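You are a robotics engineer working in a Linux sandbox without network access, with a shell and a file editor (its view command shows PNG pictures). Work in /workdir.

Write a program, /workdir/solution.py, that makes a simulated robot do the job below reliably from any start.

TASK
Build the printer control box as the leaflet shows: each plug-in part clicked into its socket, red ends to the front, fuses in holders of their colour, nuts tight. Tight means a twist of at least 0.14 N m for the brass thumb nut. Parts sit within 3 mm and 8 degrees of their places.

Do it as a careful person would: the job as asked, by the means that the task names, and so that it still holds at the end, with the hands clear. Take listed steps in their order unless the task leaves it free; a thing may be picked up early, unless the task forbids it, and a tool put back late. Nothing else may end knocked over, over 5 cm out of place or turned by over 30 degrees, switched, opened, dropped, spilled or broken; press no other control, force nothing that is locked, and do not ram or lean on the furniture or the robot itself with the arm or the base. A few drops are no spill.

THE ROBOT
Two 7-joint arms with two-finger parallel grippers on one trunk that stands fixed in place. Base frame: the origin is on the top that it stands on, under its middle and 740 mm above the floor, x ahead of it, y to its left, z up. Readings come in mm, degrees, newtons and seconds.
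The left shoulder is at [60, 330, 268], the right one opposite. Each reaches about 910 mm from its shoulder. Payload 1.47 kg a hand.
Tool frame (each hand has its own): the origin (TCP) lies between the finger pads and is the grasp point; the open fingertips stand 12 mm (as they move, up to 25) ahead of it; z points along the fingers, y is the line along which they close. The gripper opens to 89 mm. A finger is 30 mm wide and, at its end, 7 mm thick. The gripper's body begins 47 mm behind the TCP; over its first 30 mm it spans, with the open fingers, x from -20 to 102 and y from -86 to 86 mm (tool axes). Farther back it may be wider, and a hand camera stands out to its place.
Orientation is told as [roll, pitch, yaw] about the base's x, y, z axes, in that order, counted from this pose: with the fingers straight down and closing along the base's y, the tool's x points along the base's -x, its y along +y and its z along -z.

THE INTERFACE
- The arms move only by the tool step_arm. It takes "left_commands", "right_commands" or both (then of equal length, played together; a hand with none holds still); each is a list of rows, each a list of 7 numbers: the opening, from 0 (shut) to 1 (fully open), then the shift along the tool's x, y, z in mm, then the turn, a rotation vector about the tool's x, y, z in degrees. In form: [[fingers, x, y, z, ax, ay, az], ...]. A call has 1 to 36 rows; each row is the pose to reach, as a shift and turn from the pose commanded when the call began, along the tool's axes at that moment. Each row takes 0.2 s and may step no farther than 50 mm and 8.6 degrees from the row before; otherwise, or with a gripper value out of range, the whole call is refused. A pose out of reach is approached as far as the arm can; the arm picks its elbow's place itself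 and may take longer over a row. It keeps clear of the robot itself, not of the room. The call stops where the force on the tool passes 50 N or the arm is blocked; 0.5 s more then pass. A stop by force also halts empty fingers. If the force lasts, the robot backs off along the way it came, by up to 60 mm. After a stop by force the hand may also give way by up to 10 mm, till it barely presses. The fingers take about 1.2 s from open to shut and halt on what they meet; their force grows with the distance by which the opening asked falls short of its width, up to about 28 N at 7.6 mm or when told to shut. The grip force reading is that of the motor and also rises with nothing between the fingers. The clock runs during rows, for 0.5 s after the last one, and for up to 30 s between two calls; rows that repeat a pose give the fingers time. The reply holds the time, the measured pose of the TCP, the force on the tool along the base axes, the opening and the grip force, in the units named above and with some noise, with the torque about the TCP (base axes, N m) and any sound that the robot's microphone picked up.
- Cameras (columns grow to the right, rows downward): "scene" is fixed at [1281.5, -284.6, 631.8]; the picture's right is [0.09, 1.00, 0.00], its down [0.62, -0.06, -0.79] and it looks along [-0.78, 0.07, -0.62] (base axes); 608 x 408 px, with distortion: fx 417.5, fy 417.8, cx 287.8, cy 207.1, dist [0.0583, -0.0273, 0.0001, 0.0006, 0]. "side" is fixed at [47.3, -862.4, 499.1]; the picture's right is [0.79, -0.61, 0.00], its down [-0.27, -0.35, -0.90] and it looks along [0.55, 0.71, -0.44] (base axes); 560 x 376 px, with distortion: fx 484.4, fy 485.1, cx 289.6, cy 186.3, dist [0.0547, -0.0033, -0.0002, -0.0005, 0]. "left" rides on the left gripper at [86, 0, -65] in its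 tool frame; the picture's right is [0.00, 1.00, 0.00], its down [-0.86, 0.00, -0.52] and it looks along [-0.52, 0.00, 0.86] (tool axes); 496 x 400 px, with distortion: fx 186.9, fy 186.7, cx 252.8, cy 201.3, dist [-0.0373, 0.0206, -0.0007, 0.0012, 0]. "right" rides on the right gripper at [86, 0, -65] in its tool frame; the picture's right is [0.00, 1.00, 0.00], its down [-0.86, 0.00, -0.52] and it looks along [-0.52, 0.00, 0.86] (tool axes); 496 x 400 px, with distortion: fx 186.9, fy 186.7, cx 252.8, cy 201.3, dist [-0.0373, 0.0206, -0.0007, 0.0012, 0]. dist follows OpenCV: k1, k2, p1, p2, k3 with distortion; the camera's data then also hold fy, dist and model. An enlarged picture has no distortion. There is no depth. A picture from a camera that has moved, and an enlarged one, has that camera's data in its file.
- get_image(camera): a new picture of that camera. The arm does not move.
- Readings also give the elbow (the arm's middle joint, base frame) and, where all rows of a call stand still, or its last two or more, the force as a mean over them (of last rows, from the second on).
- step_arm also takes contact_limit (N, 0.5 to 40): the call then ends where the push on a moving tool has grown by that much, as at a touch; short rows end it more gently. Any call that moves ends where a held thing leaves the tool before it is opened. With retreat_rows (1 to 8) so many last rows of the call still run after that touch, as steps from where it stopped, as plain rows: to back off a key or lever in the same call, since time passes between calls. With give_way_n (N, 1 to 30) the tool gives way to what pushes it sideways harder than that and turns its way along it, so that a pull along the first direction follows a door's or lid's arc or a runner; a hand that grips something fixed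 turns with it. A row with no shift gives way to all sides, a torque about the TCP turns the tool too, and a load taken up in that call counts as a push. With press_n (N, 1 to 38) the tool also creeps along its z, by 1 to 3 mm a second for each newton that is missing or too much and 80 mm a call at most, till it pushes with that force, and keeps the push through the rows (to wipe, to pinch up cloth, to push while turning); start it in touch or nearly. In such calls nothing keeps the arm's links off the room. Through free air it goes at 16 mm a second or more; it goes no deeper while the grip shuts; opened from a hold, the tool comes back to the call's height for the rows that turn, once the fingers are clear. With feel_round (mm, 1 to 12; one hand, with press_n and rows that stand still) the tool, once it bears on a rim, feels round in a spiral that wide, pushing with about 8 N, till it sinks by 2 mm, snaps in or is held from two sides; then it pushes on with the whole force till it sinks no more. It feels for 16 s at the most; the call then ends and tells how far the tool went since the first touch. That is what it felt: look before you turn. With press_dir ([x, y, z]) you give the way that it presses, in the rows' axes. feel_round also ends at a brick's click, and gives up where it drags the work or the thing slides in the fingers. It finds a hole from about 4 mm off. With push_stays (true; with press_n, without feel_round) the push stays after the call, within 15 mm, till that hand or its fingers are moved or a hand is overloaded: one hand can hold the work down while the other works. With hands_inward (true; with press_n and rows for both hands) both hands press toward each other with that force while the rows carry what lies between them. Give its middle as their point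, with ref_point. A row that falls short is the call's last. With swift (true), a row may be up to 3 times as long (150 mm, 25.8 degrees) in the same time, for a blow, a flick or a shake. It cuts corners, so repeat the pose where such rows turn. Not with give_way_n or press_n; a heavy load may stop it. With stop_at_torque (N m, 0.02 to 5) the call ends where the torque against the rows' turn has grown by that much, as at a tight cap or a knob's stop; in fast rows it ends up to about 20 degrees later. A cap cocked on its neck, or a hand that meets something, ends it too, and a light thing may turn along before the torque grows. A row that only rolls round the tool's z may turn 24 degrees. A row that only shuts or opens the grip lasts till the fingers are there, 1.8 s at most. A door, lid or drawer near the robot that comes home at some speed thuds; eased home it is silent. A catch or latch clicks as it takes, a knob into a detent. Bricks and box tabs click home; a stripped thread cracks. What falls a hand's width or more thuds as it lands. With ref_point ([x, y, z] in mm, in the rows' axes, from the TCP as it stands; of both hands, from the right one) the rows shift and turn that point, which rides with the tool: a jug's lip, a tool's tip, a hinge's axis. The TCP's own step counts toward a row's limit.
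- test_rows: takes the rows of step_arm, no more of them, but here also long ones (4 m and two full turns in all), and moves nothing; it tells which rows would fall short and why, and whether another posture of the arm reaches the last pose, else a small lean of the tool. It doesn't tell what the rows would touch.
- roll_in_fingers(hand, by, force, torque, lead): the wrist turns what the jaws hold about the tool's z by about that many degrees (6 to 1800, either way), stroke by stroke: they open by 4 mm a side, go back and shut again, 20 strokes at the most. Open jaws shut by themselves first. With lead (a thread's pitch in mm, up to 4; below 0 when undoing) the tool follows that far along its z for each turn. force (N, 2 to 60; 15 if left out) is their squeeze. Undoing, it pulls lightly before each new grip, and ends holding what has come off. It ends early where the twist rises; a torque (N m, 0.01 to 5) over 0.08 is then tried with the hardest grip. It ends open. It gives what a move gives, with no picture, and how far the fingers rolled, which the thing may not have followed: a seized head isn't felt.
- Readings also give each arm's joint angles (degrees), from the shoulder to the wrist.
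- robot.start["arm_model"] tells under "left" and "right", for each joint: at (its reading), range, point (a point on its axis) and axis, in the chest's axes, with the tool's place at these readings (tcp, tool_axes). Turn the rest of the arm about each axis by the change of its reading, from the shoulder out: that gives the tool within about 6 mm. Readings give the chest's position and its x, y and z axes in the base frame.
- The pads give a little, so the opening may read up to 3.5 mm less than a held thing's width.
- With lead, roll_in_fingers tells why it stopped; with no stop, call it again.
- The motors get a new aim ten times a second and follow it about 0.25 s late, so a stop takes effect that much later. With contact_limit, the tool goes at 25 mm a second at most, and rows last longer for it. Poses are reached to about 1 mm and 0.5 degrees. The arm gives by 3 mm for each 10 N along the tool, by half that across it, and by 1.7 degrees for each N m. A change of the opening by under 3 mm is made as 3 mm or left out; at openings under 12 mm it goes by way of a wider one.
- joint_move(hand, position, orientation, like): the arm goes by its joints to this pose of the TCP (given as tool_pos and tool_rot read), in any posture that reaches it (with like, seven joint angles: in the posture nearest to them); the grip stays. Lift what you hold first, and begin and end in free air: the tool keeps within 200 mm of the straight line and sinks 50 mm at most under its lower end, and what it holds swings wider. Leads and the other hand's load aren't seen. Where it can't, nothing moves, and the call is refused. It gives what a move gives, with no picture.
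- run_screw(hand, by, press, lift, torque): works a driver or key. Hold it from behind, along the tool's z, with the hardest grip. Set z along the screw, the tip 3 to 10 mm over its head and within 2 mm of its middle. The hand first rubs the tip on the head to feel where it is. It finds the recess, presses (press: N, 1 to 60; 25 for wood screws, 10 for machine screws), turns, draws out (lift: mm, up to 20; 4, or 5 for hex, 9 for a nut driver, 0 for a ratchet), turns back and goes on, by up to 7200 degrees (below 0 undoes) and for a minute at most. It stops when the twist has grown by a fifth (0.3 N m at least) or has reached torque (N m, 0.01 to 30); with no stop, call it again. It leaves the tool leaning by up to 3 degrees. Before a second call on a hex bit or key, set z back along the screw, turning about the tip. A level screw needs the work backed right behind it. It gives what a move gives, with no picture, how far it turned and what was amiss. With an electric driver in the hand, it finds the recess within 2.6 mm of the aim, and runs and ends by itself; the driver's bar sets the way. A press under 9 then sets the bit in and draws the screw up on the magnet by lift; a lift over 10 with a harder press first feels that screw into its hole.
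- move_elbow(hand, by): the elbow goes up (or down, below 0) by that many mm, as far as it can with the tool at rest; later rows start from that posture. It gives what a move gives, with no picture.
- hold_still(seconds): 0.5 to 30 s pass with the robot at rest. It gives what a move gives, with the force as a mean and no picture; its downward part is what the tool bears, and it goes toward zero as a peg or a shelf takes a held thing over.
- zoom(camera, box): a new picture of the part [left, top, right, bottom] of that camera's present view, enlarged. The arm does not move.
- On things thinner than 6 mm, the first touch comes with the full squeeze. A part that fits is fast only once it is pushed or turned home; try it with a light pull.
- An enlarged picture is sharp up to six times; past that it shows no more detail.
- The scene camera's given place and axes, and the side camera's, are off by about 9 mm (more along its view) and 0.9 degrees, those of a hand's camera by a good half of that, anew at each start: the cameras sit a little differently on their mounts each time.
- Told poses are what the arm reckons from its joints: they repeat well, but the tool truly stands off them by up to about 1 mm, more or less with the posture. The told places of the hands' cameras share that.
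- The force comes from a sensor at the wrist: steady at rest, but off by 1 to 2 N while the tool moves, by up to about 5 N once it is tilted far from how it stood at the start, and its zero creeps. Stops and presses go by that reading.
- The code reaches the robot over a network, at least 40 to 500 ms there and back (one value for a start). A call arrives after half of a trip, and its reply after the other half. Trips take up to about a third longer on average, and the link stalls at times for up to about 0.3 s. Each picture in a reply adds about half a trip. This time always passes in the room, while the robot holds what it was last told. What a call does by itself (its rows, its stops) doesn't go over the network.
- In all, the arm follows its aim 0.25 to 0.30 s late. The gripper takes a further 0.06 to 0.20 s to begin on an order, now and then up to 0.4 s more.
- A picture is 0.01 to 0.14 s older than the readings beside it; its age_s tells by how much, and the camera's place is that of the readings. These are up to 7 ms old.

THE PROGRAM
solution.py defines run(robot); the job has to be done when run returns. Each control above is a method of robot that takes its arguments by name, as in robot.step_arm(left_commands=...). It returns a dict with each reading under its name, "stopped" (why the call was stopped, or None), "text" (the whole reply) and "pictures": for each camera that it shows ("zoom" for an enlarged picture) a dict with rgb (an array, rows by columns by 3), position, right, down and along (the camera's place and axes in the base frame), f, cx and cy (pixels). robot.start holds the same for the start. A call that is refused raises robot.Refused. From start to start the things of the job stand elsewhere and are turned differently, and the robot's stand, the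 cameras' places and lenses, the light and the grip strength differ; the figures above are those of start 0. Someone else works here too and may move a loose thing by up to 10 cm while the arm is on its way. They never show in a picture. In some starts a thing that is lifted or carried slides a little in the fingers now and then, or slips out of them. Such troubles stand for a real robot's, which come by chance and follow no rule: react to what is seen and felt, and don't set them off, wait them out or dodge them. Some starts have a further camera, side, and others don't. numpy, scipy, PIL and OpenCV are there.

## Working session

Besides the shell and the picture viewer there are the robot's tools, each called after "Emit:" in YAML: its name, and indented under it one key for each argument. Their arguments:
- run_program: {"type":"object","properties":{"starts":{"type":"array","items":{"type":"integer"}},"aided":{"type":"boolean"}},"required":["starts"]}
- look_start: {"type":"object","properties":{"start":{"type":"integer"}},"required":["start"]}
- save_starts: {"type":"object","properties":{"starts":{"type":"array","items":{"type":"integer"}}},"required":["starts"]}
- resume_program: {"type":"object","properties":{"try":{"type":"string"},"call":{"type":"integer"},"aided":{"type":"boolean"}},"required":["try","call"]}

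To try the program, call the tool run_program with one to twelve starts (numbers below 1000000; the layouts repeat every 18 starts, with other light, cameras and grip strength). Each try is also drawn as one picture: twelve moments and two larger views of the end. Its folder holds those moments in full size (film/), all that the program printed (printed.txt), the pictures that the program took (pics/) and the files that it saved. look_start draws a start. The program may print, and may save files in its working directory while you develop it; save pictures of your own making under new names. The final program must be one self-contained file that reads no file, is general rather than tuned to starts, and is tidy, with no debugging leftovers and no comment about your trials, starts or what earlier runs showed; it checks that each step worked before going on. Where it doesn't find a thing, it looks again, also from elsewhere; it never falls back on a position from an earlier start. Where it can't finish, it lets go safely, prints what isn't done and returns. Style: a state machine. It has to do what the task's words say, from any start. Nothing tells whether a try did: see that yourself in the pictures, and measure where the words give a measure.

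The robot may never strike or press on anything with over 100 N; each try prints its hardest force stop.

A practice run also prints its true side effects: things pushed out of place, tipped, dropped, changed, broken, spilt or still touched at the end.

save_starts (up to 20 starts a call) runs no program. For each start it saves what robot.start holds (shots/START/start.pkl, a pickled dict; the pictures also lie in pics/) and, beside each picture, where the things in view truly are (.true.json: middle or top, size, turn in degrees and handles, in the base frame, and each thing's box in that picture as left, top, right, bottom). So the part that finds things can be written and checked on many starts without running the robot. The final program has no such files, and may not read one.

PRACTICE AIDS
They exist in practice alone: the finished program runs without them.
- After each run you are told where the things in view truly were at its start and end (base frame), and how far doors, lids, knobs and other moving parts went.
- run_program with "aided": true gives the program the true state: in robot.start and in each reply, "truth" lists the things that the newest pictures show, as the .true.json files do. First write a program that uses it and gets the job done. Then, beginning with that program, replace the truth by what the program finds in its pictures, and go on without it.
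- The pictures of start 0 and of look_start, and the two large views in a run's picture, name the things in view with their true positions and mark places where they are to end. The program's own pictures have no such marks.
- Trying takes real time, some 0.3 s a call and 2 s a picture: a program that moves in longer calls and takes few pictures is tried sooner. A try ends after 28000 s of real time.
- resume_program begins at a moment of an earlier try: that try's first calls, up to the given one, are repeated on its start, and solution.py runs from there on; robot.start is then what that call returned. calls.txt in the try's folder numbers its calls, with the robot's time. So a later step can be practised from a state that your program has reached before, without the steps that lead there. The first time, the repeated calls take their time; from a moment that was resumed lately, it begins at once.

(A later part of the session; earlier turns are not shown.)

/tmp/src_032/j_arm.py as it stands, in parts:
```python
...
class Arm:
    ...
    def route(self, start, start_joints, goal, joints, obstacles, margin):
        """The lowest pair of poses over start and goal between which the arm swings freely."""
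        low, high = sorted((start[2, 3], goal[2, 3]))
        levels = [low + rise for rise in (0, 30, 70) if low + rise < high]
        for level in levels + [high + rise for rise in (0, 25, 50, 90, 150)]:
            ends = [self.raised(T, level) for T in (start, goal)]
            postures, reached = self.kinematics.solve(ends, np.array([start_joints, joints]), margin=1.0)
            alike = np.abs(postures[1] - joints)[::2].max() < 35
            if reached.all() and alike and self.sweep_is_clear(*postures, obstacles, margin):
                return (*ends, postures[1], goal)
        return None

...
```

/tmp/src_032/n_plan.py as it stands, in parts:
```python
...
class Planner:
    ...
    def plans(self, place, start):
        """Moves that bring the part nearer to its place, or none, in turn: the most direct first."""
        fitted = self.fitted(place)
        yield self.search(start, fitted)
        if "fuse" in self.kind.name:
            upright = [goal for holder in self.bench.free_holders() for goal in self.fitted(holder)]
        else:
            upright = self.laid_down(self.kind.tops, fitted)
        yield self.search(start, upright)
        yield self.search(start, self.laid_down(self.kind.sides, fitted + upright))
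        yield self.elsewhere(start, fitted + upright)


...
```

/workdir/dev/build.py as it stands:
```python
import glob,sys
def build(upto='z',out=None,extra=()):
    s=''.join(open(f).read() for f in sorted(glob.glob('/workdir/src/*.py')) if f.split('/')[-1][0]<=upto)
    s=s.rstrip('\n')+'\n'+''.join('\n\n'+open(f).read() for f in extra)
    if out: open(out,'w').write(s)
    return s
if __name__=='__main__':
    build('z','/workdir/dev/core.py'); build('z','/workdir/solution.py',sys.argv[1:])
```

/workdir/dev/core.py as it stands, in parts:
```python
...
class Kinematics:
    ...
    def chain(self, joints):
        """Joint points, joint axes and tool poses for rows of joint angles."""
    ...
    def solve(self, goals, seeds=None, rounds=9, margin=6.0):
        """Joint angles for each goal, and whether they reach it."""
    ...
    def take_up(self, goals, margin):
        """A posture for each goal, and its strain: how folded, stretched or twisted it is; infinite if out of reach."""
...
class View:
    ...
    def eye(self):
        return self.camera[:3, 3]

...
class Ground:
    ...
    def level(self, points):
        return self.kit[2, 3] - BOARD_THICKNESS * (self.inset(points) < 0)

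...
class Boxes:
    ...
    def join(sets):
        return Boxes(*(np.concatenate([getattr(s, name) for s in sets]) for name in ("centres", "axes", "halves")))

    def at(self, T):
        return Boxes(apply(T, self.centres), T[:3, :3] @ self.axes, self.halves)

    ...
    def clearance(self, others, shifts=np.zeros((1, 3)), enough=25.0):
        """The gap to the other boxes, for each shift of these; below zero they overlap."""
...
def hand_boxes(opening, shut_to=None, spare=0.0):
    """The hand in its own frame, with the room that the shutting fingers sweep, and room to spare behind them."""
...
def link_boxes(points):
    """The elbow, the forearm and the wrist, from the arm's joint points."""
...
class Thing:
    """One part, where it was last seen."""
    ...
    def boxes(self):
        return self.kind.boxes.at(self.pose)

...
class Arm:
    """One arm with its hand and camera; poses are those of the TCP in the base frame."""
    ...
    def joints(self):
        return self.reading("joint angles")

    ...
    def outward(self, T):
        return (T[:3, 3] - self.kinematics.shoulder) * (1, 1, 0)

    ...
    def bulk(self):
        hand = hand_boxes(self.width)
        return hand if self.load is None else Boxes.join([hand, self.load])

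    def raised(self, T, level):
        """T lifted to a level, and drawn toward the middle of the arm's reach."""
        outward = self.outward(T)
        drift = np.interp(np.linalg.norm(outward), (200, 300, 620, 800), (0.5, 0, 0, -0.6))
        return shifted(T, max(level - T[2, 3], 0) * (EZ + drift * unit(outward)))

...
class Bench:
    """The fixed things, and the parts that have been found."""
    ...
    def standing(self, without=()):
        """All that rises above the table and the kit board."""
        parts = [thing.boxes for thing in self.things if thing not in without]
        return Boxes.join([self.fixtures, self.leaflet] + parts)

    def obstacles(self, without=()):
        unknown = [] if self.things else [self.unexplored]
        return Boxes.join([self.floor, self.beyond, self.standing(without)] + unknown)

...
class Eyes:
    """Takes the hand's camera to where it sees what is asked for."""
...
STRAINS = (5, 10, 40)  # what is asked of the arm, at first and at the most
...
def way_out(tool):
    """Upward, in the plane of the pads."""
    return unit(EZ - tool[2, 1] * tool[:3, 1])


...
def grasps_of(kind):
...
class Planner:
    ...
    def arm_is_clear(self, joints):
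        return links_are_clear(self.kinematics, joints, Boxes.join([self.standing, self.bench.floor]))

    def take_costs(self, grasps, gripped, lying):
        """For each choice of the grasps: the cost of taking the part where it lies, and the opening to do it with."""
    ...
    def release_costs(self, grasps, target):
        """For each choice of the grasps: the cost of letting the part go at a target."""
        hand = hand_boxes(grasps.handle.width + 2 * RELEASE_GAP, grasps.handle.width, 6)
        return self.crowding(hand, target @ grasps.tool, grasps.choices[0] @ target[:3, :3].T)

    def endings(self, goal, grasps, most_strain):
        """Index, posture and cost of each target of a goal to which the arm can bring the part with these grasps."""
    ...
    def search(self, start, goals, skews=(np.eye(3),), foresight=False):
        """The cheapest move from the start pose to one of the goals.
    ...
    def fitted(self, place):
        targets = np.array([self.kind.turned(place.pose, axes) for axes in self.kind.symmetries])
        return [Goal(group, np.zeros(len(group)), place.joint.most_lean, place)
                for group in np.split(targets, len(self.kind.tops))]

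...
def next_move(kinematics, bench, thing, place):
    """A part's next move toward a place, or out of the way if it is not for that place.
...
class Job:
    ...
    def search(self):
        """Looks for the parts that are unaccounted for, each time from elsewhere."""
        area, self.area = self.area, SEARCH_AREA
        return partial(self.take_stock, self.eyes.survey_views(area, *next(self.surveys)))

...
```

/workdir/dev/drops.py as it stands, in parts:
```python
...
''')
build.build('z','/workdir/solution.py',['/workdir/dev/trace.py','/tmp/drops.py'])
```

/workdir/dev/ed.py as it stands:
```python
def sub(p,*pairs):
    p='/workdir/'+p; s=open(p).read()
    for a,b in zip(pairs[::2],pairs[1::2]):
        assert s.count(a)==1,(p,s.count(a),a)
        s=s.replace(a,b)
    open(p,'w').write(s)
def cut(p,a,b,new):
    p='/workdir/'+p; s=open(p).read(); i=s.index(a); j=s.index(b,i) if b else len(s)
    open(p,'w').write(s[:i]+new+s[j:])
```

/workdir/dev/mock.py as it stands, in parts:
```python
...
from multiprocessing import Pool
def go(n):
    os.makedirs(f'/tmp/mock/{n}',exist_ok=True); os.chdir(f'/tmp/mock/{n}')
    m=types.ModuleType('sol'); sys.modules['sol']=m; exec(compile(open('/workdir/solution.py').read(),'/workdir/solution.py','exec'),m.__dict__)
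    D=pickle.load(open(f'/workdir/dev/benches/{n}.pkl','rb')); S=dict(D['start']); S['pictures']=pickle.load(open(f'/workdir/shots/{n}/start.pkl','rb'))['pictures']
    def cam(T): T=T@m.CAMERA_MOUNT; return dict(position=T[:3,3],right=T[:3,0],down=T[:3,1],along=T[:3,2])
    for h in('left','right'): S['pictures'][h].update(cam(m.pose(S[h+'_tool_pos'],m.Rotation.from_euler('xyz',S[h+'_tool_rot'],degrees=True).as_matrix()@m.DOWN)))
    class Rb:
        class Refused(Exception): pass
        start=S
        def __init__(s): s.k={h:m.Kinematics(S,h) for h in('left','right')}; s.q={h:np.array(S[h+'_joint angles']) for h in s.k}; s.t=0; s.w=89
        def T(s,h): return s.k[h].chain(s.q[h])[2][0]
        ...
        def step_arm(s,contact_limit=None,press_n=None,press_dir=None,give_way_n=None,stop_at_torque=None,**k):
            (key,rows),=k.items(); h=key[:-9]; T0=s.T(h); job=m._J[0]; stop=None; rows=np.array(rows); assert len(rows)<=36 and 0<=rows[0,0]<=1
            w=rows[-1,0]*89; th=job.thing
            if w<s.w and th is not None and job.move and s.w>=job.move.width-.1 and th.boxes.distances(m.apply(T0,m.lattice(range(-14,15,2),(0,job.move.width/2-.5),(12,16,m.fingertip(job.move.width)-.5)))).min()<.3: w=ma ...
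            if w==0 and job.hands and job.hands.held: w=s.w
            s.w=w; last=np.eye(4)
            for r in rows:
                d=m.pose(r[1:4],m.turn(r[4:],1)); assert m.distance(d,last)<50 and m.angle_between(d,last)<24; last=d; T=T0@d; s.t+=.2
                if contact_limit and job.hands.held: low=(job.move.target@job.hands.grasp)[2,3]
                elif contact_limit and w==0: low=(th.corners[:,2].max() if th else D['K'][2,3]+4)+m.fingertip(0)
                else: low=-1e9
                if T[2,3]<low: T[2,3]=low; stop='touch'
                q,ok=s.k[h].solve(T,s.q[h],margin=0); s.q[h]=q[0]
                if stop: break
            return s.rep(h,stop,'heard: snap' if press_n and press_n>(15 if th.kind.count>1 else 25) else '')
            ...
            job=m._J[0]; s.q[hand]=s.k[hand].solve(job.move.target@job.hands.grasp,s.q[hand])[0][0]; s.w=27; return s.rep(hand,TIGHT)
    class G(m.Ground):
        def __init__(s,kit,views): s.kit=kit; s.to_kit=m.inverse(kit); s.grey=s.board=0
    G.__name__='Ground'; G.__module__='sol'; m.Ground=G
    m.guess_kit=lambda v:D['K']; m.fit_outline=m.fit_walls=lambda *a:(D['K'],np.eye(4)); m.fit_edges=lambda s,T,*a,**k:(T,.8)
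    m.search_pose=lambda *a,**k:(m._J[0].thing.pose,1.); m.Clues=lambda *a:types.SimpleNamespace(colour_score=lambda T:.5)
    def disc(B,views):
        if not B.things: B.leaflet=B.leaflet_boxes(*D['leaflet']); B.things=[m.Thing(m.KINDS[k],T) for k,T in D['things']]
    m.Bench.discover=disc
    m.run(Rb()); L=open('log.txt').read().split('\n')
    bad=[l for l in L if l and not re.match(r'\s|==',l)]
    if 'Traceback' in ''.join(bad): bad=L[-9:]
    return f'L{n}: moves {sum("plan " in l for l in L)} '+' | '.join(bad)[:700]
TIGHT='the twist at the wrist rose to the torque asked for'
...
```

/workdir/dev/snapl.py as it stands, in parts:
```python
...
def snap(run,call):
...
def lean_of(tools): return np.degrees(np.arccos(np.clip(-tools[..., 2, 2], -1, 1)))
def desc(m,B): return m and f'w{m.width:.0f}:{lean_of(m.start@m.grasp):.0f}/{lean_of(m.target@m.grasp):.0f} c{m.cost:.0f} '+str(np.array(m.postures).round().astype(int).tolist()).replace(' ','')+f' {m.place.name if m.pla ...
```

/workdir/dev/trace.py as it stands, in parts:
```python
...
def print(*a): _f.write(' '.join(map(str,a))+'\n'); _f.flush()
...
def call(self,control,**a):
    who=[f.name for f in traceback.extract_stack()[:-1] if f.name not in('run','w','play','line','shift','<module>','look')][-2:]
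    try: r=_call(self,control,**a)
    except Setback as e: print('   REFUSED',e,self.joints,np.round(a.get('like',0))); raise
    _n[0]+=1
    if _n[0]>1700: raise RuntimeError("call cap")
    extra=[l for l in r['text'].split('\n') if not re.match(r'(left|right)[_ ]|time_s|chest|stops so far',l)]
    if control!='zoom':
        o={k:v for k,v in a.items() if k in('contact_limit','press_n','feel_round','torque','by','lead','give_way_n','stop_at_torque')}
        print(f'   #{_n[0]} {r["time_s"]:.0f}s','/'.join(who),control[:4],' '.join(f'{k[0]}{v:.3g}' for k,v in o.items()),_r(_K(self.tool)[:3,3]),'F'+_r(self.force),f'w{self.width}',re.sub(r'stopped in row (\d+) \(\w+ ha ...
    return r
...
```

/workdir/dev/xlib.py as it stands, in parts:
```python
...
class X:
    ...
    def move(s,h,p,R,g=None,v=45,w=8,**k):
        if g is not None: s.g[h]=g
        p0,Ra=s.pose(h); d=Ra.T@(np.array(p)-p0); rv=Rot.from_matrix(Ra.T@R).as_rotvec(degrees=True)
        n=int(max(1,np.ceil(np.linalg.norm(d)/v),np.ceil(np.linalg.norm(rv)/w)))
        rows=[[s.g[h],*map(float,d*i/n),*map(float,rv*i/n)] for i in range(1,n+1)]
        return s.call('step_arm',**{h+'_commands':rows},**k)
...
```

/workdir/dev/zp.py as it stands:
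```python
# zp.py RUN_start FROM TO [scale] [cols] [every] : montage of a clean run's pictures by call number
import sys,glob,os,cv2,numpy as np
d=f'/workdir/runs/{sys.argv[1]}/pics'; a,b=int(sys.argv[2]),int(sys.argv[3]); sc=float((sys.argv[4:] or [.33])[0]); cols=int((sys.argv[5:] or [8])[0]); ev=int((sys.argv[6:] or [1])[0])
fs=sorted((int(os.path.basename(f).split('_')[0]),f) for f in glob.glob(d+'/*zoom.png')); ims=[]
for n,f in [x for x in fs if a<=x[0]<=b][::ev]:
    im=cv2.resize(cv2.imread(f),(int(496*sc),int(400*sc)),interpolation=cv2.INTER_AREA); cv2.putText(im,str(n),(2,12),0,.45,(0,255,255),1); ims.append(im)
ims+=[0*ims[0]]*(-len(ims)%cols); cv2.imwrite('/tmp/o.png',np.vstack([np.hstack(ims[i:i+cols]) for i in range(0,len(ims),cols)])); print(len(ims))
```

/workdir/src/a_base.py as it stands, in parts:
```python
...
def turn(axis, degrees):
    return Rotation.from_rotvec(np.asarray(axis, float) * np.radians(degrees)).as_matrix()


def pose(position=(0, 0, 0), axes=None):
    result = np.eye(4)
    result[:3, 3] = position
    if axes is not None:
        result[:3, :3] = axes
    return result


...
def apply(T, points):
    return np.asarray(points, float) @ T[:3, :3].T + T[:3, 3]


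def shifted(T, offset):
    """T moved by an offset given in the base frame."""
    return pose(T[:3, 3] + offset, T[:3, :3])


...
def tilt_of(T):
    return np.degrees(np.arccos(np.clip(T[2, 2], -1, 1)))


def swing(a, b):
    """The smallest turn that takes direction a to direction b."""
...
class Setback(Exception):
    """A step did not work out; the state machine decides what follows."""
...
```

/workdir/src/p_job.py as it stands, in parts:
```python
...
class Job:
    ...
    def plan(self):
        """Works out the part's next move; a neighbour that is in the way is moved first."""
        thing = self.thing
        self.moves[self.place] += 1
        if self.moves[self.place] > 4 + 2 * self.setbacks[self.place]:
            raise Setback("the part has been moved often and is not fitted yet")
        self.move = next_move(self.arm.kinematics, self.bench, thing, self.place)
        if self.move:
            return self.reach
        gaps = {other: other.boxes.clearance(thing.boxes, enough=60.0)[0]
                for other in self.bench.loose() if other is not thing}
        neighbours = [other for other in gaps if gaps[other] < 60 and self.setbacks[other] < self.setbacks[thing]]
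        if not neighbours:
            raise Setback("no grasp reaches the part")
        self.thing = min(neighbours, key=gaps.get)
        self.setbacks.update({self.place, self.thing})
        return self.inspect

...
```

View /tmp/o.png

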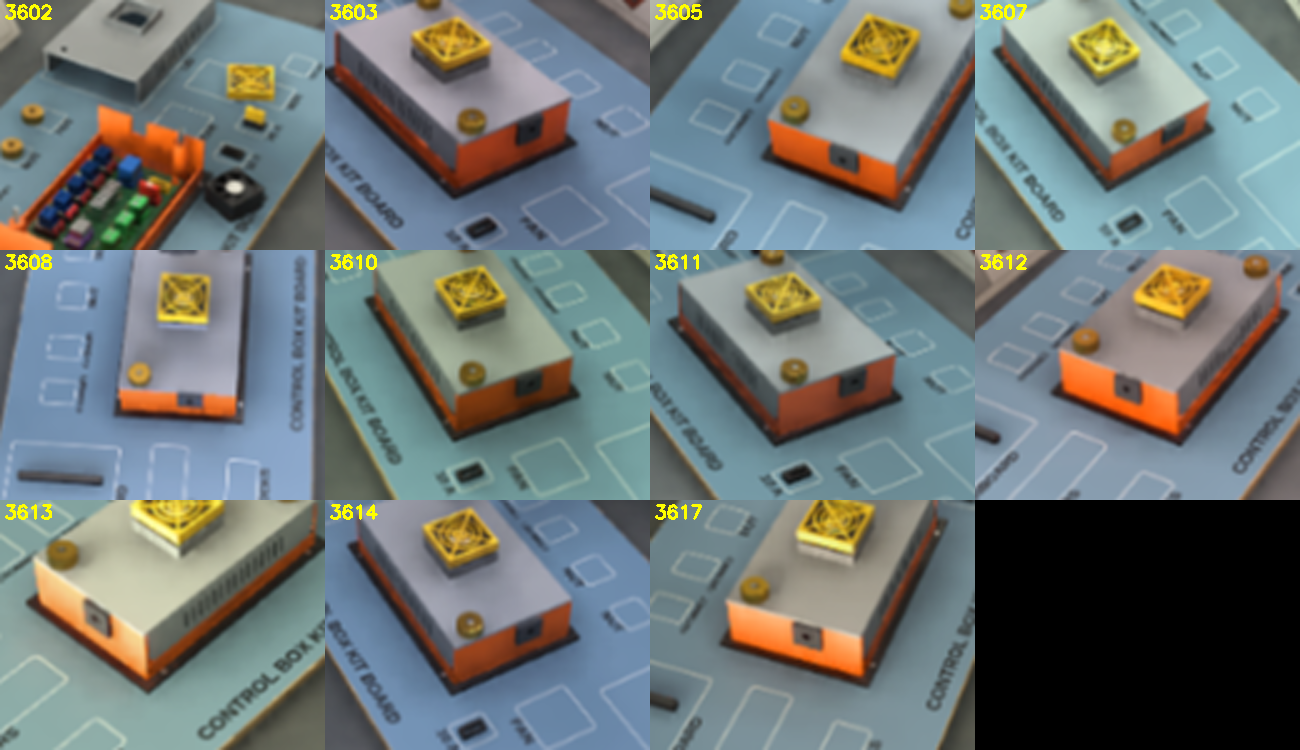

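```bash
cd /workdir && PYTHONPATH=dev python3 - <<'EOF'
from ed import sub
sub('dev/mock.py',
"""def go(n):
    os.makedirs(f'/tmp/mock/{n}',exist_ok=True); os.chdir(f'/tmp/mock/{n}')
""","""def go(tag):
    # tag: layout[:seed:slip probability[:kind]]
    os.makedirs(f'/tmp/mock/{tag}',exist_ok=True); os.chdir(f'/tmp/mock/{tag}')
    n,seed,prob,only=(str(tag).split(':')+['0','0',''][len(str(tag).split(':'))-1:]); rng=np.random.default_rng(int(seed)); prob=float(prob); lost=[]; slips={}
""",
"""            s.w=w; last=np.eye(4)
""","""            if w>2 and job.hands and job.hands.held and only in th.kind.name and any(f.name=='lift' for f in __import__('traceback').extract_stack()) and slips.get(job.place.name,0)<(2 if prob==1 else 3) and rng.random()<prob:
                slips[job.place.name]=slips.get(job.place.name,0)+1; w=0; T=job.move.start
                if prob<1 and th.kind.sides and th.kind.shape.radius<22 and rng.random()<.5:
                    for _ in range(50):
                        R=m.turn(m.EZ,rng.uniform(0,360))@m.swing(th.kind.sides[rng.integers(len(th.kind.sides))],m.EZ); c=m.apply(T,th.kind.shape.middle)+rng.normal(0,12,3); c[2]=job.bench.ground.level(c)
                        U=m.pose(c-R@th.kind.shape.middle*(1,1,0)-(th.kind.shape.hull@R[2]).min()*m.EZ,R)
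                        if th.kind.boxes.at(U).clearance(job.bench.standing([th]))[0]>0 and th.kind.boxes.at(U).clearance(job.bench.floor)[0]>-1: T=U; break
                lost.append(m.Thing(th.kind,T))
            s.w=w; last=np.eye(4)
""",
"""    m.Bench.discover=disc
""","""        B.things+=lost; lost.clear()
    m.Bench.discover=disc
""",
"""    return f'L{n}: moves {sum("plan " in l for l in L)} '+' | '.join(bad)[:700]""",
"""    k=sum('slipped' in l for l in bad); bad=[l for l in bad if 'slipped' not in l]
    return f'L{tag}: moves {sum("plan " in l for l in L)} slips {k} '+' | '.join(bad)[-500:]""")
sub('dev/trace.py','_n[0]>1700','_n[0]>2600')
EOF
python3 dev/build.py dev/trace.py; OMP_NUM_THREADS=1 python3 dev/mock.py 2:0:1:yellow 3:1:0.25; grep -A200 "== yellow" /tmp/mock/2:0:1:yellow/log.txt | grep -E "plan |^[a-z=]" | head -20
```

```text
L2:0:1:yellow: moves 40 slips 2 The control box is built. | END 1934.2602097898825 cpu 69.841842173 MB 182
L3:1:0.25: moves 11 slips 4 ere is no place to look from | driver 3: there is no place to look from | driver 3: there is no place to look from | driver 3: there is no place to look from | driver 3: there is no place to look from | driver 3: there is no place to look from | driver 3: there is no place to look from | Not done: driver 3, driver 4, driver 5, relay, wifi, terminal 1, terminal 2, terminal 3, yellow fuse, red fuse, grommet 1, grommet 2, lid, nut 1, nut 2, fan, guard. | END 535.9285256611537 cpu 107.9841919 MB 150
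== yellow fuse call 770 t 1212 cpu 49
  plan w19 open29 9/10 c4.4 -> (-140.0 -110.0 0.0) t0 y-111
yellow fuse: the part has slipped out of the fingers
== yellow fuse call 813 t 1264 cpu 53
  plan w6 open16 24/25 c4.8 -> (-140.0 -110.0 0.0) t0 y149
yellow fuse: the part has slipped out of the fingers
== yellow fuse call 841 t 1303 cpu 55
  plan w6 open22 24/25 c8.5 -> (-140.0 -110.0 0.0) t0 y-171
  plan w6 open16 0/0 c1.6 -> yellow fuse
== red fuse call 900 t 1396 cpu 57
  plan w6 open16 0/0 c3.3 -> red fuse
== grommet 1 call 939 t 1457 cpu 58
  plan w12 open22 1/0 c1.0 -> grommet 1
== grommet 2 call 971 t 1507 cpu 58
  plan w24 open36 65/65 c25.0 -> (-148.0 -118.6 6.8) t90 y49
  plan w24 open34 20/70 c7.1 -> (-147.7 -107.7 0.0) t0 y-91
```

```bash
cd /workdir && grep -A16 "== yellow fuse call 770" /tmp/mock/2:0:1:yellow/log.txt | cut -c1-170; grep -B32 -m1 "no place to look" /tmp/mock/3:1:0.25/log.txt | grep -v pic | cut -c1-170; grep -A12 -m1 "no place to look" /tmp/mock/3:1:0.25/log.txt | cut -c1-170
```

```text
== yellow fuse call 770 t 1212 cpu 49
   #771 1213s go_to_any/travel step  (11.0 -33.0 113.7) F(0.1 0.0 0.0) w22.0 
   #772 1218s travel/swing_to join  (180.3 -64.6 113.7) F(0.1 0.0 0.0) w22.0 
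   #773 1219s go_to_any/travel step c8 (184.9 -65.8 88.7) F(0.1 0.0 0.0) w22.0 
   #774 1220s go_to_any/set_opening step  (184.9 -65.8 88.7) F(0.1 0.0 0.0) w89.0 
   pic 185 close_views
   #776 1223s travel/swing_to join  (185.0 -65.0 88.7) F(0.1 0.0 0.0) w89.0 
   pic 186 close_views
  inspect 1.00 (185.1 -65.2 0.2) t2 y-180 err(0.8 1.1 0.6) tt0
  plan w19 open29 9/10 c4.4 -> (-140.0 -110.0 0.0) t0 y-111
   #778 1225s reach/set_opening step  (185.0 -65.0 88.7) F(0.1 0.0 0.0) w29.0 
   #779 1227s travel/swing_to join  (181.9 -67.0 68.4) F(0.1 0.0 0.0) w29.0 
   pic 187 refind
  refind True 1.05 d(0.0 0.0 0.0)(0.0 0.0 0.0) (185.1 -65.2 0.2) t2 y-180 err(0.8 1.1 0.6) tt0
   #781 1230s grip/approach step c3.5 (181.9 -66.5 49.1) F(0.1 0.0 0.0) w29.0 
   #782 1232s grip/approach step c3.5 (181.9 -66.2 39.4) F(0.1 0.0 0.0) w29.0 
   #783 1234s grip/approach step c3.5 (181.9 -66.1 36.4) F(0.1 0.0 0.0) w29.0 
   #357 494s insert/approach step c3.5 (-17.0 27.0 57.2) F(0.0 -0.1 0.0) w12.9 
   #358 496s insert/approach step c3.5 (-17.0 27.0 52.2) F(0.0 -0.1 0.0) w12.9 
   #359 497s insert/approach step c3.5 (-17.0 27.0 49.2) F(0.0 -0.1 0.0) w12.9 
  insert True calls 5 off(-0.0 0.0 0.0)
   #360 499s push/press step g1.5 p6 (-17.0 27.0 49.2) F(0.0 -0.1 0.0) w12.9 
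   #361 501s push/bear step p20.6 (-17.0 27.0 49.2) F(0.0 -0.1 0.0) w12.9 heard: snap
   #362 503s push/bear step p1 (-17.0 27.0 49.2) F(0.0 -0.1 0.0) w12.9 
   #363 504s let_go/set_opening step  (-17.0 27.0 49.2) F(0.0 -0.1 0.0) w22.9 
   #364 506s seat/rise step  (-17.0 27.0 81.2) F(0.0 -0.1 0.0) w22.9 
== driver 3 call 364 t 506 cpu 16
   #365 507s go_to_any/travel step  (-17.0 27.0 119.0) F(0.0 -0.1 0.0) w22.9 
   #366 509s travel/swing_to join  (-358.9 -0.7 119.0) F(0.0 -0.1 0.0) w22.9 
   #367 510s go_to_any/travel step c8 (-368.0 -9.3 94.0) F(0.0 -0.1 0.0) w22.9 
   #368 511s go_to_any/set_opening step  (-368.0 -9.3 94.0) F(0.0 -0.1 0.0) w89.0 
   #370 515s travel/swing_to join  (-357.3 -38.8 97.5) F(0.0 -0.1 0.0) w89.0 
  inspect 1.00 (-378.7 -5.6 -0.2) t104 y174 err(0.1 -1.1 -0.3) tt106
  plan w22 open32 48/47 c16.9 -> (-347.9 146.4 12.3) t106 y-120
   #372 516s reach/set_opening step  (-357.3 -38.8 97.5) F(0.0 -0.1 0.0) w31.7 
   #373 520s travel/swing_to join  (-376.9 -31.1 53.7) F(0.0 -0.1 0.0) w31.7 
  refind True 1.05 d(0.0 0.0 0.0)(0.0 0.0 0.0) (-378.7 -5.6 -0.2) t104 y174 err(0.1 -1.1 -0.3) tt106
   #375 523s grip/approach step c3.5 (-376.4 -26.6 36.5) F(0.0 -0.1 0.0) w31.7 
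   #376 525s grip/approach step c3.5 (-376.1 -23.9 25.6) F(0.0 -0.1 0.0) w31.7 
   #377 526s grip/approach step c3.5 (-376.0 -23.2 22.7) F(0.0 -0.1 0.0) w31.7 
   #378 527s grip/set_opening step  (-376.0 -23.2 22.7) F(0.0 -0.1 0.0) w21.7 
   #379 529s grip/lift step  (-376.2 -24.6 28.5) F(0.0 -0.1 0.0) w21.7 
   #380 530s grip/lift step  (-377.1 -32.6 59.5) F(0.0 -0.1 0.0) w0.0 
driver 3: the part has slipped out of the fingers
   #381 531s let_go/set_opening step  (-377.1 -32.6 59.5) F(0.0 -0.1 0.0) w12.5 
   #382 533s recover/rise step  (-377.7 -41.5 89.6) F(0.0 -0.1 0.0) w12.5 
driver 3: there is no place to look from
driver 3: there is no place to look from
driver 3: there is no place to look from
driver 3: there is no place to look from
driver 3: there is no place to look from
driver 3: there is no place to look from
driver 3: there is no place to look from
driver 3: there is no place to look from
driver 3: there is no place to look from
driver 3: there is no place to look from
driver 3: there is no place to look from
driver 3: there is no place to look from
   #383 535s finish/rise step  (-378.0 -52.2 118.9) F(0.0 -0.1 0.0) w12.5 
   #384 536s go/finish step  (-334.6 -41.8 210.3) F(0.0 -0.1 0.0) w12.5 
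```

```bash
cd /workdir && grep -l "" runs/02[0-9]_*/log.txt | while read f; do awk -v f=$f '/^== /{p=$2" "$3} /plan /&&p~/fuse/&&/ t0 /{print f,p,$0}' $f; done | head; cat dev/snapl.py; ls /tmp/mock/3:1:0.25/snap
```

```text
runs/022_start3/log.txt red fuse   plan w6 open24 0/0 c9.7 -> (-140.0 -110.0 0.0) t0 y-160
runs/022_start3/log.txt red fuse   plan w6 open23 0/0 c9.2 -> (-140.0 -110.0 0.0) t0 y-160
runs/022_start3/log.txt red fuse   plan w6 open21 0/0 c7.6 -> (-140.0 -110.0 0.0) t0 y20
runs/022_start3/log.txt red fuse   plan w6 open23 0/0 c9.0 -> (-140.0 -110.0 0.0) t0 y-160
runs/022_start3/log.txt red fuse   plan w6 open24 0/0 c10.4 -> (-140.0 -110.0 0.0) t0 y-160
runs/025_start185/log.txt yellow fuse   plan w19 open29 9/25 c4.1 -> (-60.0 130.0 0.0) t0 y-136
runs/027_start200/log.txt yellow fuse   plan w19 open29 10/10 c4.3 -> (-140.0 -110.0 0.0) t0 y-111
runs/028_start231/log.txt yellow fuse   plan w19 open29 11/5 c2.7 -> (-40.0 140.0 -0.0) t0 y168
from pics import *
import core,io
def snap(run,call):
    class U(pickle.Unpickler):
        def persistent_load(s,p): return None if p[0]=='robot' else getattr(core,p[1]) if p[0]=='cls' else {**KINDS,'box':BOX,'fuse holders':HOLDERS}[p[1]]
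    j=U(open(f'/workdir/runs/{run}/snap/{call}.pkl','rb')).load()
    fresh=leaflet_places(j.bench.box)
    for a,b in zip(fresh,j.bench.places): a.part=b.part
    j.place=fresh[j.bench.places.index(j.place)]; j.bench.places=fresh
    j.bench.__dict__.setdefault('mishaps',[])
    return j
def lean_of(tools): return np.degrees(np.arccos(np.clip(-tools[..., 2, 2], -1, 1)))
def desc(m,B): return m and f'w{m.width:.0f}:{lean_of(m.start@m.grasp):.0f}/{lean_of(m.target@m.grasp):.0f} c{m.cost:.0f} '+str(np.array(m.postures).round().astype(int).tolist()).replace(' ','')+f' {m.place.name if m.place else apply(B.to_kit,m.target[:3,3]).round()} t{tilt_of(m.target):.0f}'
139.pkl
167.pkl
227.pkl
313.pkl
364.pkl
68.pkl
97.pkl
```

```bash
cd /workdir && cat > dev/t2.py <<'EOF'
from snapl import *
j=snap('../../tmp/mock/3:1:0.25',364); B=j.bench; arm=j.arm
m=next_move(arm.kinematics,B,j.thing,j.place); print(desc(m,B))
tool=m.start@m.grasp; T=shifted(tool,70*way_out(tool)); q=arm.kinematics.solve(T,m.postures[0],margin=0)[0][0]; print(q.round(),T[:3,3].round(),arm.kinematics.shoulder)
B.things.remove(j.thing); ob=B.obstacles()
for r in (0,32,38,70): 
    U=shifted(tool,r*way_out(tool)); print(r,hand_boxes(12.5).at(U).clearance(ob)[0],hand_boxes(12.5).at(U).clearance(B.fixtures)[0],hand_boxes(32).at(U).clearance(B.fixtures)[0])
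for r in (0,25,50,90,150,200):
    U=arm.raised(T,T[2,3]+r); s=arm.kinematics.solve(U,q,margin=1); print(r,hand_boxes(12.5).at(U).clearance(ob)[0],s[0].round(),s[1])
print(arm.kinematics.limits.T)
j=snap('../../tmp/mock/2:0:1:yellow',770); B=j.bench; arm=j.arm
for s in STRAINS:
    P=Planner(arm.kinematics,B,j.thing,s); print(s,desc(P.search(j.thing.pose,P.fitted(j.place)),B))
EOF
dev/py t2.py
```

```text
w22:48/47 c17 [[42,11,-28,154,31,65,166],[54,33,0,111,7,83,163]] [-348.  146.   12.] t106
[  7. -10.   1. 158.  21.  78. 175.] [ 186. -232.   98.] [  59.97 -330.12  268.1 ]
0 2.893878591751559 25.0 25.0
32 25.0 25.0 25.0
38 25.0 25.0 25.0
70 25.0 25.0 25.0
0 25.0 [[ -0. -10.   8. 158.  22.  78. 174.]] [ True]
25 25.0 [[-12. -13.  20. 154.  24.  84. 174.]] [ True]
50 25.0 [[-20. -16.  29. 151.  26.  90. 174.]] [ True]
90 25.0 [[-30. -20.  38. 144.  28.  99. 174.]] [ True]
150 25.0 [[-44. -24.  50. 133.  31. 111. 174.]] [ True]
200 25.0 [[-56. -27.  57. 122.  34. 121. 174.]] [ True]
[[-175. -116. -175.   -3. -175.  -95. -175.]
 [ 175.  118.  175.  172.  175.  178.  175.]]
5 None
10 None
40 w6:9/10 c29 [[78,-50,-78,163,-71,63,-19],[7,8,0,139,-16,37,-58]] yellow fuse t0
```

```bash
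cd /workdir && cat > /tmp/dbg.py <<'EOF'
_route=Arm.route
def route(self,start,sj,goal,joints,obstacles,margin):
    r=_route(self,start,sj,goal,joints,obstacles,margin)
    if _n[0]>381 and r is None:
        ends=[self.raised(T,max(start[2,3],goal[2,3])+25) for T in(start,goal)]; p,ok=self.kinematics.solve(ends,np.array([sj,joints]),margin=1.0)
        pts,_,tools=self.kinematics.chain(np.linspace(*p,30))
        print('  route',margin,sj.round(),joints.round(),p.round().tolist(),ok,min(self.bulk().at(t).clearance(obstacles)[0] for t in tools),min(link_boxes(t).clearance(obstacles)[0] for t in pts))
    return r
Arm.route=route
_g=Eyes.go_to_any
def g(self,goals,*a):
    if _n[0]>381: print('  goals',self.arm.kinematics.take_up(goals,12.)[1].round(),[round(np.linalg.norm(self.arm.outward(x))) for x in goals],[round(hand_boxes(89,0).at(x).clearance(self.bench.obstacles())[0]) for x in goals])
    return _g(self,goals,*a)
Eyes.go_to_any=g
PATIENCE=3
EOF
python3 dev/build.py dev/trace.py /tmp/dbg.py; OMP_NUM_THREADS=1 python3 dev/mock.py 3:1:0.25 | cut -c1-200; grep -A14 "#382" /tmp/mock/3:1:0.25/log.txt | cut -c1-260
```

```text
L3:1:0.25: moves 11 slips 4 driver 3: there is no place to look from | driver 3: there is no place to look from | Not done: driver 3, driver 4, driver 5, relay, wifi, terminal 1, terminal 2, terminal 
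   #382 533s recover/rise step  (-377.7 -41.5 89.6) F(0.0 -0.1 0.0) w12.5 
  goals [10.  7.  5.  3.  2.  1.  0.  0.  0.] [160, 185, 211, 237, 264, 291, 319, 346, 374] [25, 25, 25, 25, 25, 25, 25, 25, 25]
  route 10 [-168.   10.  175.  158.   20.   77.  175.] [ 26. -50.  -0. 151.  -0.  78. 116.] [[-168.0, 11.0, 174.0, 129.0, 22.0, 108.0, 174.0], [26.0, -48.0, -0.0, 146.0, -0.0, 81.0, 116.0]] [False  True] 25.0 25.0
  route 10 [-168.   10.  175.  158.   20.   77.  175.] [-71.   0.   0. 115.   0.  65. 146.] [[-168.0, 12.0, 174.0, 133.0, 22.0, 105.0, 174.0], [-71.0, -1.0, 0.0, 112.0, -0.0, 69.0, 146.0]] [False  True] 25.0 25.0
  route 2 [-168.   10.  175.  158.   20.   77.  175.] [ 26. -50.  -0. 151.  -0.  78. 116.] [[-168.0, 11.0, 174.0, 129.0, 22.0, 108.0, 174.0], [26.0, -48.0, -0.0, 146.0, -0.0, 81.0, 116.0]] [False  True] 25.0 25.0
  route 2 [-168.   10.  175.  158.   20.   77.  175.] [-71.   0.   0. 115.   0.  65. 146.] [[-168.0, 12.0, 174.0, 133.0, 22.0, 105.0, 174.0], [-71.0, -1.0, 0.0, 112.0, -0.0, 69.0, 146.0]] [False  True] 25.0 25.0
  route -8 [-168.   10.  175.  158.   20.   77.  175.] [-71.   0.   0. 115.   0.  65. 146.] [[-168.0, 12.0, 174.0, 133.0, 22.0, 105.0, 174.0], [-71.0, -1.0, 0.0, 112.0, -0.0, 69.0, 146.0]] [False  True] 25.0 25.0
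  route 10 [-168.   10.  175.  158.   20.   77.  175.] [ 24. -43.  -0. 148.  -0.  75. 114.] [[-168.0, 11.0, 174.0, 129.0, 22.0, 108.0, 174.0], [24.0, -42.0, -0.0, 144.0, -0.0, 79.0, 114.0]] [False  True] 25.0 25.0
  route 10 [-168.   10.  175.  158.   20.   77.  175.] [-72.   0.   0. 115.   0.  65. 145.] [[-168.0, 12.0, 174.0, 133.0, 22.0, 105.0, 174.0], [-72.0, -1.0, 0.0, 112.0, -0.0, 69.0, 145.0]] [False  True] 25.0 25.0
  route 2 [-168.   10.  175.  158.   20.   77.  175.] [ 24. -43.  -0. 148.  -0.  75. 114.] [[-168.0, 11.0, 174.0, 129.0, 22.0, 108.0, 174.0], [24.0, -42.0, -0.0, 144.0, -0.0, 79.0, 114.0]] [False  True] 25.0 25.0
  route 2 [-168.   10.  175.  158.   20.   77.  175.] [-72.   0.   0. 115.   0.  65. 145.] [[-168.0, 12.0, 174.0, 133.0, 22.0, 105.0, 174.0], [-72.0, -1.0, 0.0, 112.0, -0.0, 69.0, 145.0]] [False  True] 25.0 25.0
  route -8 [-168.   10.  175.  158.   20.   77.  175.] [-72.   0.   0. 115.   0.  65. 145.] [[-168.0, 12.0, 174.0, 133.0, 22.0, 105.0, 174.0], [-72.0, -1.0, 0.0, 112.0, -0.0, 69.0, 145.0]] [False  True] 25.0 25.0
  route 10 [-168.   10.  175.  158.   20.   77.  175.] [ 23. -37.  -0. 145.  -0.  72. 112.] [[-168.0, 11.0, 174.0, 129.0, 22.0, 108.0, 174.0], [23.0, -37.0, -0.0, 141.0, -0.0, 77.0, 112.0]] [False  True] 25.0 25.0
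  route 10 [-168.   10.  175.  158.   20.   77.  175.] [-73.   0.   0. 115.   0.  65. 144.] [[-168.0, 12.0, 174.0, 133.0, 22.0, 105.0, 174.0], [-73.0, -1.0, 0.0, 112.0, -0.0, 69.0, 144.0]] [False  True] 25.0 25.0
  route 2 [-168.   10.  175.  158.   20.   77.  175.] [ 23. -37.  -0. 145.  -0.  72. 112.] [[-168.0, 11.0, 174.0, 129.0, 22.0, 108.0, 174.0], [23.0, -37.0, -0.0, 141.0, -0.0, 77.0, 112.0]] [False  True] 25.0 25.0
```

```bash
cd /workdir && cat > dev/t2.py <<'EOF'
from snapl import *
j=snap('../../tmp/mock/2:0:1:yellow',770); B=j.bench; arm=j.arm
P=Planner(arm.kinematics,B,j.thing,40); goal,=P.fitted(j.place); T=j.thing.pose
for g in grasps_of(j.thing.kind):
    t=T@g.tool
    if lean_of(t)<13:
        q,s=arm.kinematics.take_up(t[None],9.); e=P.endings(goal,g,40); tk,_=P.take_costs(g,T,T)
        print(g.handle.width,round(lean_of(t)),q[0].round(),s.round(1),P.arm_is_clear(q[0]),len(tk) and tk.min().round(1),[(k,round(c,1),P.release_costs(g,goal.targets[k]).min().round(1),(tk+P.release_costs(g,goal.targets[k])).min().round(1)) for k,_,c in e])
EOF
dev/py t2.py | sed 's/np.float64//g;s/np.int64//g'
```

```text
5.5 9 [ 78. -50. -78. 163. -71.  63. -19.] [22.2] True 1.0 [((0), (0.0), (0.4), (1.7)), ((1), (0.0), (0.4), (1.6))]
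5.5 12 [-80. -88.  83. 163.  89.  99.  39.] [inf] False 1.1 [((0), (0.0), (0.4), (1.6)), ((1), (0.0), (0.4), (1.8))]
5.5 4 [ 76. -63. -82. 163. -76.  70. -20.] [inf] True 0.9 [((0), (0.0), (0.4), (1.7)), ((1), (0.0), (0.4), (1.6))]
5.5 7 [-74. -87.  83. 163.  88.  94.  44.] [inf] False 0.9 [((0), (0.0), (0.4), (1.6)), ((1), (0.0), (0.4), (1.7))]
5.5 2 [-49. -17.  58. 163.  29.  33. -97.] [inf] True 0.8 [((0), (0.0), (0.4), (1.5)), ((1), (0.0), (0.4), (1.5))]
5.5 2 [-49. -17.  58. 163.  30.  33.  83.] [inf] True 0.8 [((0), (0.0), (0.4), (1.5)), ((1), (0.0), (0.4), (1.5))]
5.5 7 [ -74.  -87.   83.  163.   88.   94. -136.] [inf] False 0.9 [((0), (0.0), (0.4), (1.6)), ((1), (0.0), (0.4), (1.7))]
5.5 4 [ 76. -63. -82. 163. -76.  70. 160.] [inf] True 0.9 [((0), (0.0), (0.4), (1.7)), ((1), (0.0), (0.4), (1.6))]
5.5 12 [ -80.  -88.   83.  163.   89.   99. -141.] [inf] False 1.1 [((0), (0.0), (0.4), (1.6)), ((1), (0.0), (0.4), (1.8))]
5.5 9 [ 78. -50. -78. 163. -71.  63. 161.] [24.3] True 1.0 [((0), (0.0), (0.4), (1.7)), ((1), (0.0), (0.4), (1.6))]
19.0 11 [  75.  -77.  -85.  163.  -88.   76. -109.] [inf] True 2.1 []
19.0 6 [  19.  -10.  -17.  163.   -7.   27. -160.] [inf] True 2.0 []
19.0 2 [  10.  -10.   -8.  163.   -0.   30. -166.] [inf] True 1.9 []
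19.0 4 [  18.  -11.  -18.  163.   -2.   33. -166.] [inf] True 1.9 []
19.0 9 [  25.  -11.  -26.  163.   -3.   36. -166.] [6.] True 2.0 []
19.0 9 [  1. -10.   0. 163.   6.  36.   8.] [1.7] True 2.0 []
19.0 4 [-62. -26.  73. 163.  45.  40. -20.] [inf] True 1.9 []
19.0 2 [-50. -17.  59. 163.  30.  33.  -8.] [inf] True 1.9 []
19.0 6 [ 18. -10. -16. 163.  -7.  27.  20.] [inf] True 2.0 []
19.0 11 [ 75. -76. -85. 163. -88.  76.  71.] [inf] True 2.1 []
```

```bash
cd /workdir && for r in 025_start185 027_start200 028_start231; do echo $r; awk '/^== /{p=$2" "$3} p~/fuse/&&/^==|  plan |  inspect |^[a-z]/' runs/$r/log.txt | cut -c1-110; done
```

```text
025_start185
== yellow fuse call 864 t 1596 cpu 120
  inspect 0.97 (185.8 -63.2 1.0) t0 y180 err(0.6 -0.0 -1.9) tt0
  plan w6 open16 0/0 c8.4 -> yellow fuse
yellow fuse: the fingers did not shut on the part as planned
== yellow fuse call 880 t 1624 cpu 121
  inspect 0.85 (185.1 -62.9 1.2) t16 y180 err(0.6 0.2 -1.1) tt16
  plan w19 open29 9/25 c4.1 -> (-60.0 130.0 0.0) t0 y-136
  inspect 0.88 (-60.8 129.9 -0.0) t0 y44 err(0.2 -0.3 -3.0) tt0
  plan w6 open16 0/0 c6.0 -> yellow fuse
yellow fuse: the arm could not rise: stopped in row 1 (left hand): the held thing left the tool; the commanded
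== red fuse call 934 t 1717 cpu 129
  inspect 0.91 (136.0 -63.7 0.9) t0 y0 err(0.9 -0.2 -2.0) tt0
  plan w6 open16 0/0 c2.6 -> red fuse
== yellow fuse call 970 t 1788 cpu 130
  inspect 0.98 (-51.2 137.7 2.7) t90 y122 err(0.4 -0.4 -2.3) tt90
  plan w19 open29 0/0 c3.0 -> (-145.5 -101.6 2.8) t90 y-118
  inspect 1.06 (-145.8 -102.3 2.9) t90 y-104 err(1.1 -0.2 -2.0) tt90
  plan w19 open29 75/15 c13.0 -> spare holder
  inspect 0.93 (136.4 -64.2 0.5) t3 y-180 err(0.7 0.2 -2.5) tt3
  plan w6 open16 3/0 c5.2 -> yellow fuse
027_start200
== yellow fuse call 755 t 1377 cpu 106
  inspect 1.10 (184.7 -64.5 0.4) t0 y-180 err(0.2 -0.1 -0.3) tt0
  plan w19 open29 10/10 c4.3 -> (-140.0 -110.0 0.0) t0 y-111
  inspect 0.99 (-140.0 -110.8 0.0) t0 y69 err(0.1 0.0 -0.7) tt0
  plan w6 open16 0/0 c1.6 -> yellow fuse
== red fuse call 811 t 1481 cpu 111
  inspect 0.92 (134.8 -64.6 0.3) t0 y-0 err(0.3 0.3 -0.3) tt0
  plan w6 open16 0/0 c3.2 -> red fuse
028_start231
== yellow fuse call 748 t 1164 cpu 105
  inspect 1.09 (185.3 -64.7 0.1) t0 y-0 err(0.1 -0.1 0.3) tt0
  plan w6 open16 0/0 c1.7 -> yellow fuse
yellow fuse: the part has slipped out of the fingers
== yellow fuse call 779 t 1201 cpu 108
  inspect 1.07 (184.3 -64.7 -0.1) t16 y-180 err(-0.1 -0.4 -0.2) tt16
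  plan w19 open29 11/5 c2.7 -> (-40.0 140.0 -0.0) t0 y168
  inspect 1.00 (-39.8 140.0 0.0) t0 y168 err(-0.3 -0.2 0.2) tt0
  plan w6 open16 0/0 c1.7 -> yellow fuse
== red fuse call 833 t 1292 cpu 113
  inspect 0.96 (135.1 -65.0 0.3) t0 y-0 err(-0.6 -0.2 0.5) tt0
  plan w6 open16 0/0 c1.9 -> red fuse
```

```bash
cd /workdir && PYTHONPATH=dev python3 - <<'EOF'
from ed import sub
sub('src/n_plan.py','''        if "fuse" in self.kind.name:
''','''        if "fuse" in self.kind.name and tilt_of(start) > 30:
''')
sub('src/j_arm.py','''            alike = np.abs(postures[1] - joints)[::2].max() < 35
            if reached.all() and alike and''','''            if not reached[0]:
                ends[0], postures[0] = start, start_joints
            alike = np.abs(postures[1] - joints)[::2].max() < 35
            if reached[1] and alike and''')
sub('src/p_job.py','''        self.moves[self.place] += 1
        if self.moves[self.place] > 4 + 2 * self.setbacks[self.place]:
            raise Setback("the part has been moved often and is not fitted yet")
''','''        if self.moves[self.place] >= 4 + 3 * self.setbacks[self.place]:
            self.bench.mishaps.clear()
            raise Setback("the part has been moved often and is not fitted yet")
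        self.moves[self.place] += 1
''')
EOF
python3 dev/build.py dev/trace.py; (OMP_NUM_THREADS=1 python3 dev/mock.py $(for n in 3 2 0 1 4 5 6 7 8 9 10 11 12 13 14 15 16 17; do [ -f dev/benches/$n.pkl ] && echo $n:1:0.25; done) > /tmp/mock_slip1.txt 2>&1 &) ; python3 dev/zp.py 032_start3608 1040 1115 0.4 7; cp /tmp/o.png /tmp/o1.png; cat runs/032_start3603/printed.txt | head -3
```

```text
21
driver 4: the part has turned too far in the fingers
The control box is built.
```

View /tmp/o1.png

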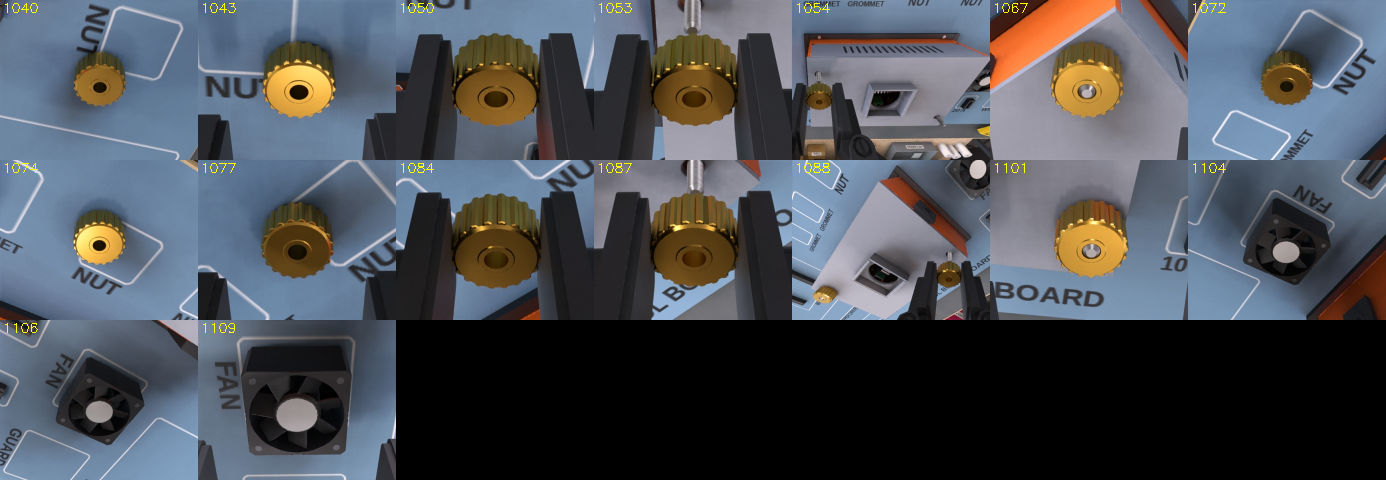

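```bash
cd /workdir && python3 dev/zp.py 032_start3608 1125 1400 0.36 8
```

```text
16
```

View /tmp/o.png

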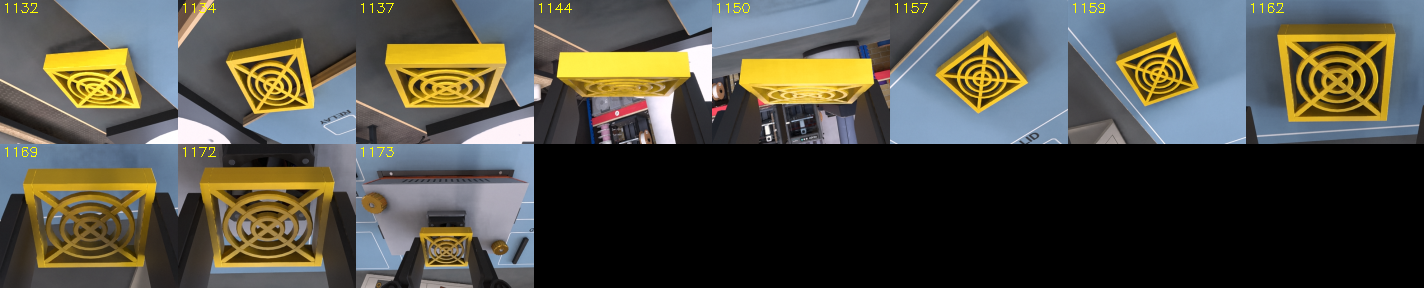

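```bash
sleep 570; cat /tmp/mock_slip1.txt | cut -c1-420
```

```text
L3:1:0.25: moves 50 slips 21 t on nothing | yellow fuse: no such part is in view | yellow fuse: no such part is in view | yellow fuse: no such part is in view | yellow fuse: no such part is in view | yellow fuse: no such part is in view | yellow fuse: no such part is in view | yellow fuse: no such part is in view | yellow fuse: no such part is in view | yellow fuse: no such part is in view | Not done: yellow fuse, re
L2:1:0.25: moves 74 slips 28 The control box is built. | END 3380.762557246922 cpu 172.185162642 MB 226
L0:1:0.25: moves 65 slips 26 The control box is built. | END 2963.719864911158 cpu 104.24462067 MB 223
L1:1:0.25: moves 68 slips 26 The control box is built. | END 3062.497880536646 cpu 112.847895427 MB 210
L4:1:0.25: moves 64 slips 25 The control box is built. | END 2944.7175667437527 cpu 71.09595553 MB 212
L6:1:0.25: moves 57 slips 24 no such part is in view | yellow fuse: no such part is in view | yellow fuse: no such part is in view | yellow fuse: no such part is in view | yellow fuse: no such part is in view | yellow fuse: no such part is in view | yellow fuse: no such part is in view | yellow fuse: no such part is in view | yellow fuse: no such part is in view | yellow fuse: no such part is in view | Not done: yell
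L7:1:0.25: moves 62 slips 0     picture = self.call("zoom", camera=self.side, box=box)["pictures"]["zoom"] |               ~~~~~~~~~^^^^^^^^^^^^^^^^^^^^^^^^^^^^^^^^^^^ |   File "/workdir/solution.py", line 2534, in call |     if _n[0]>2600: raise RuntimeError("call cap") |                    ^^^^^^^^^^^^^^^^^^^^^^^^^^^^^^ | RuntimeError: call cap |  | END 3333.6272570413876 cpu 169.761071243 MB 214 | 
L8:1:0.25: moves 65 slips 26 The control box is built. | END 3013.1934796627693 cpu 99.006218662 MB 223
L9:1:0.25: moves 71 slips 29 The control box is built. | END 3249.790315952661 cpu 93.725727206 MB 213
L10:1:0.25: moves 18 slips 6  part is in view | driver 5: no such part is in view | driver 5: no such part is in view | driver 5: no such part is in view | driver 5: no such part is in view | driver 5: no such part is in view | driver 5: no such part is in view | driver 5: no such part is in view | driver 5: no such part is in view | Not done: driver 5, relay, wifi, terminal 1, terminal 2, terminal 3, yellow fuse, re
```

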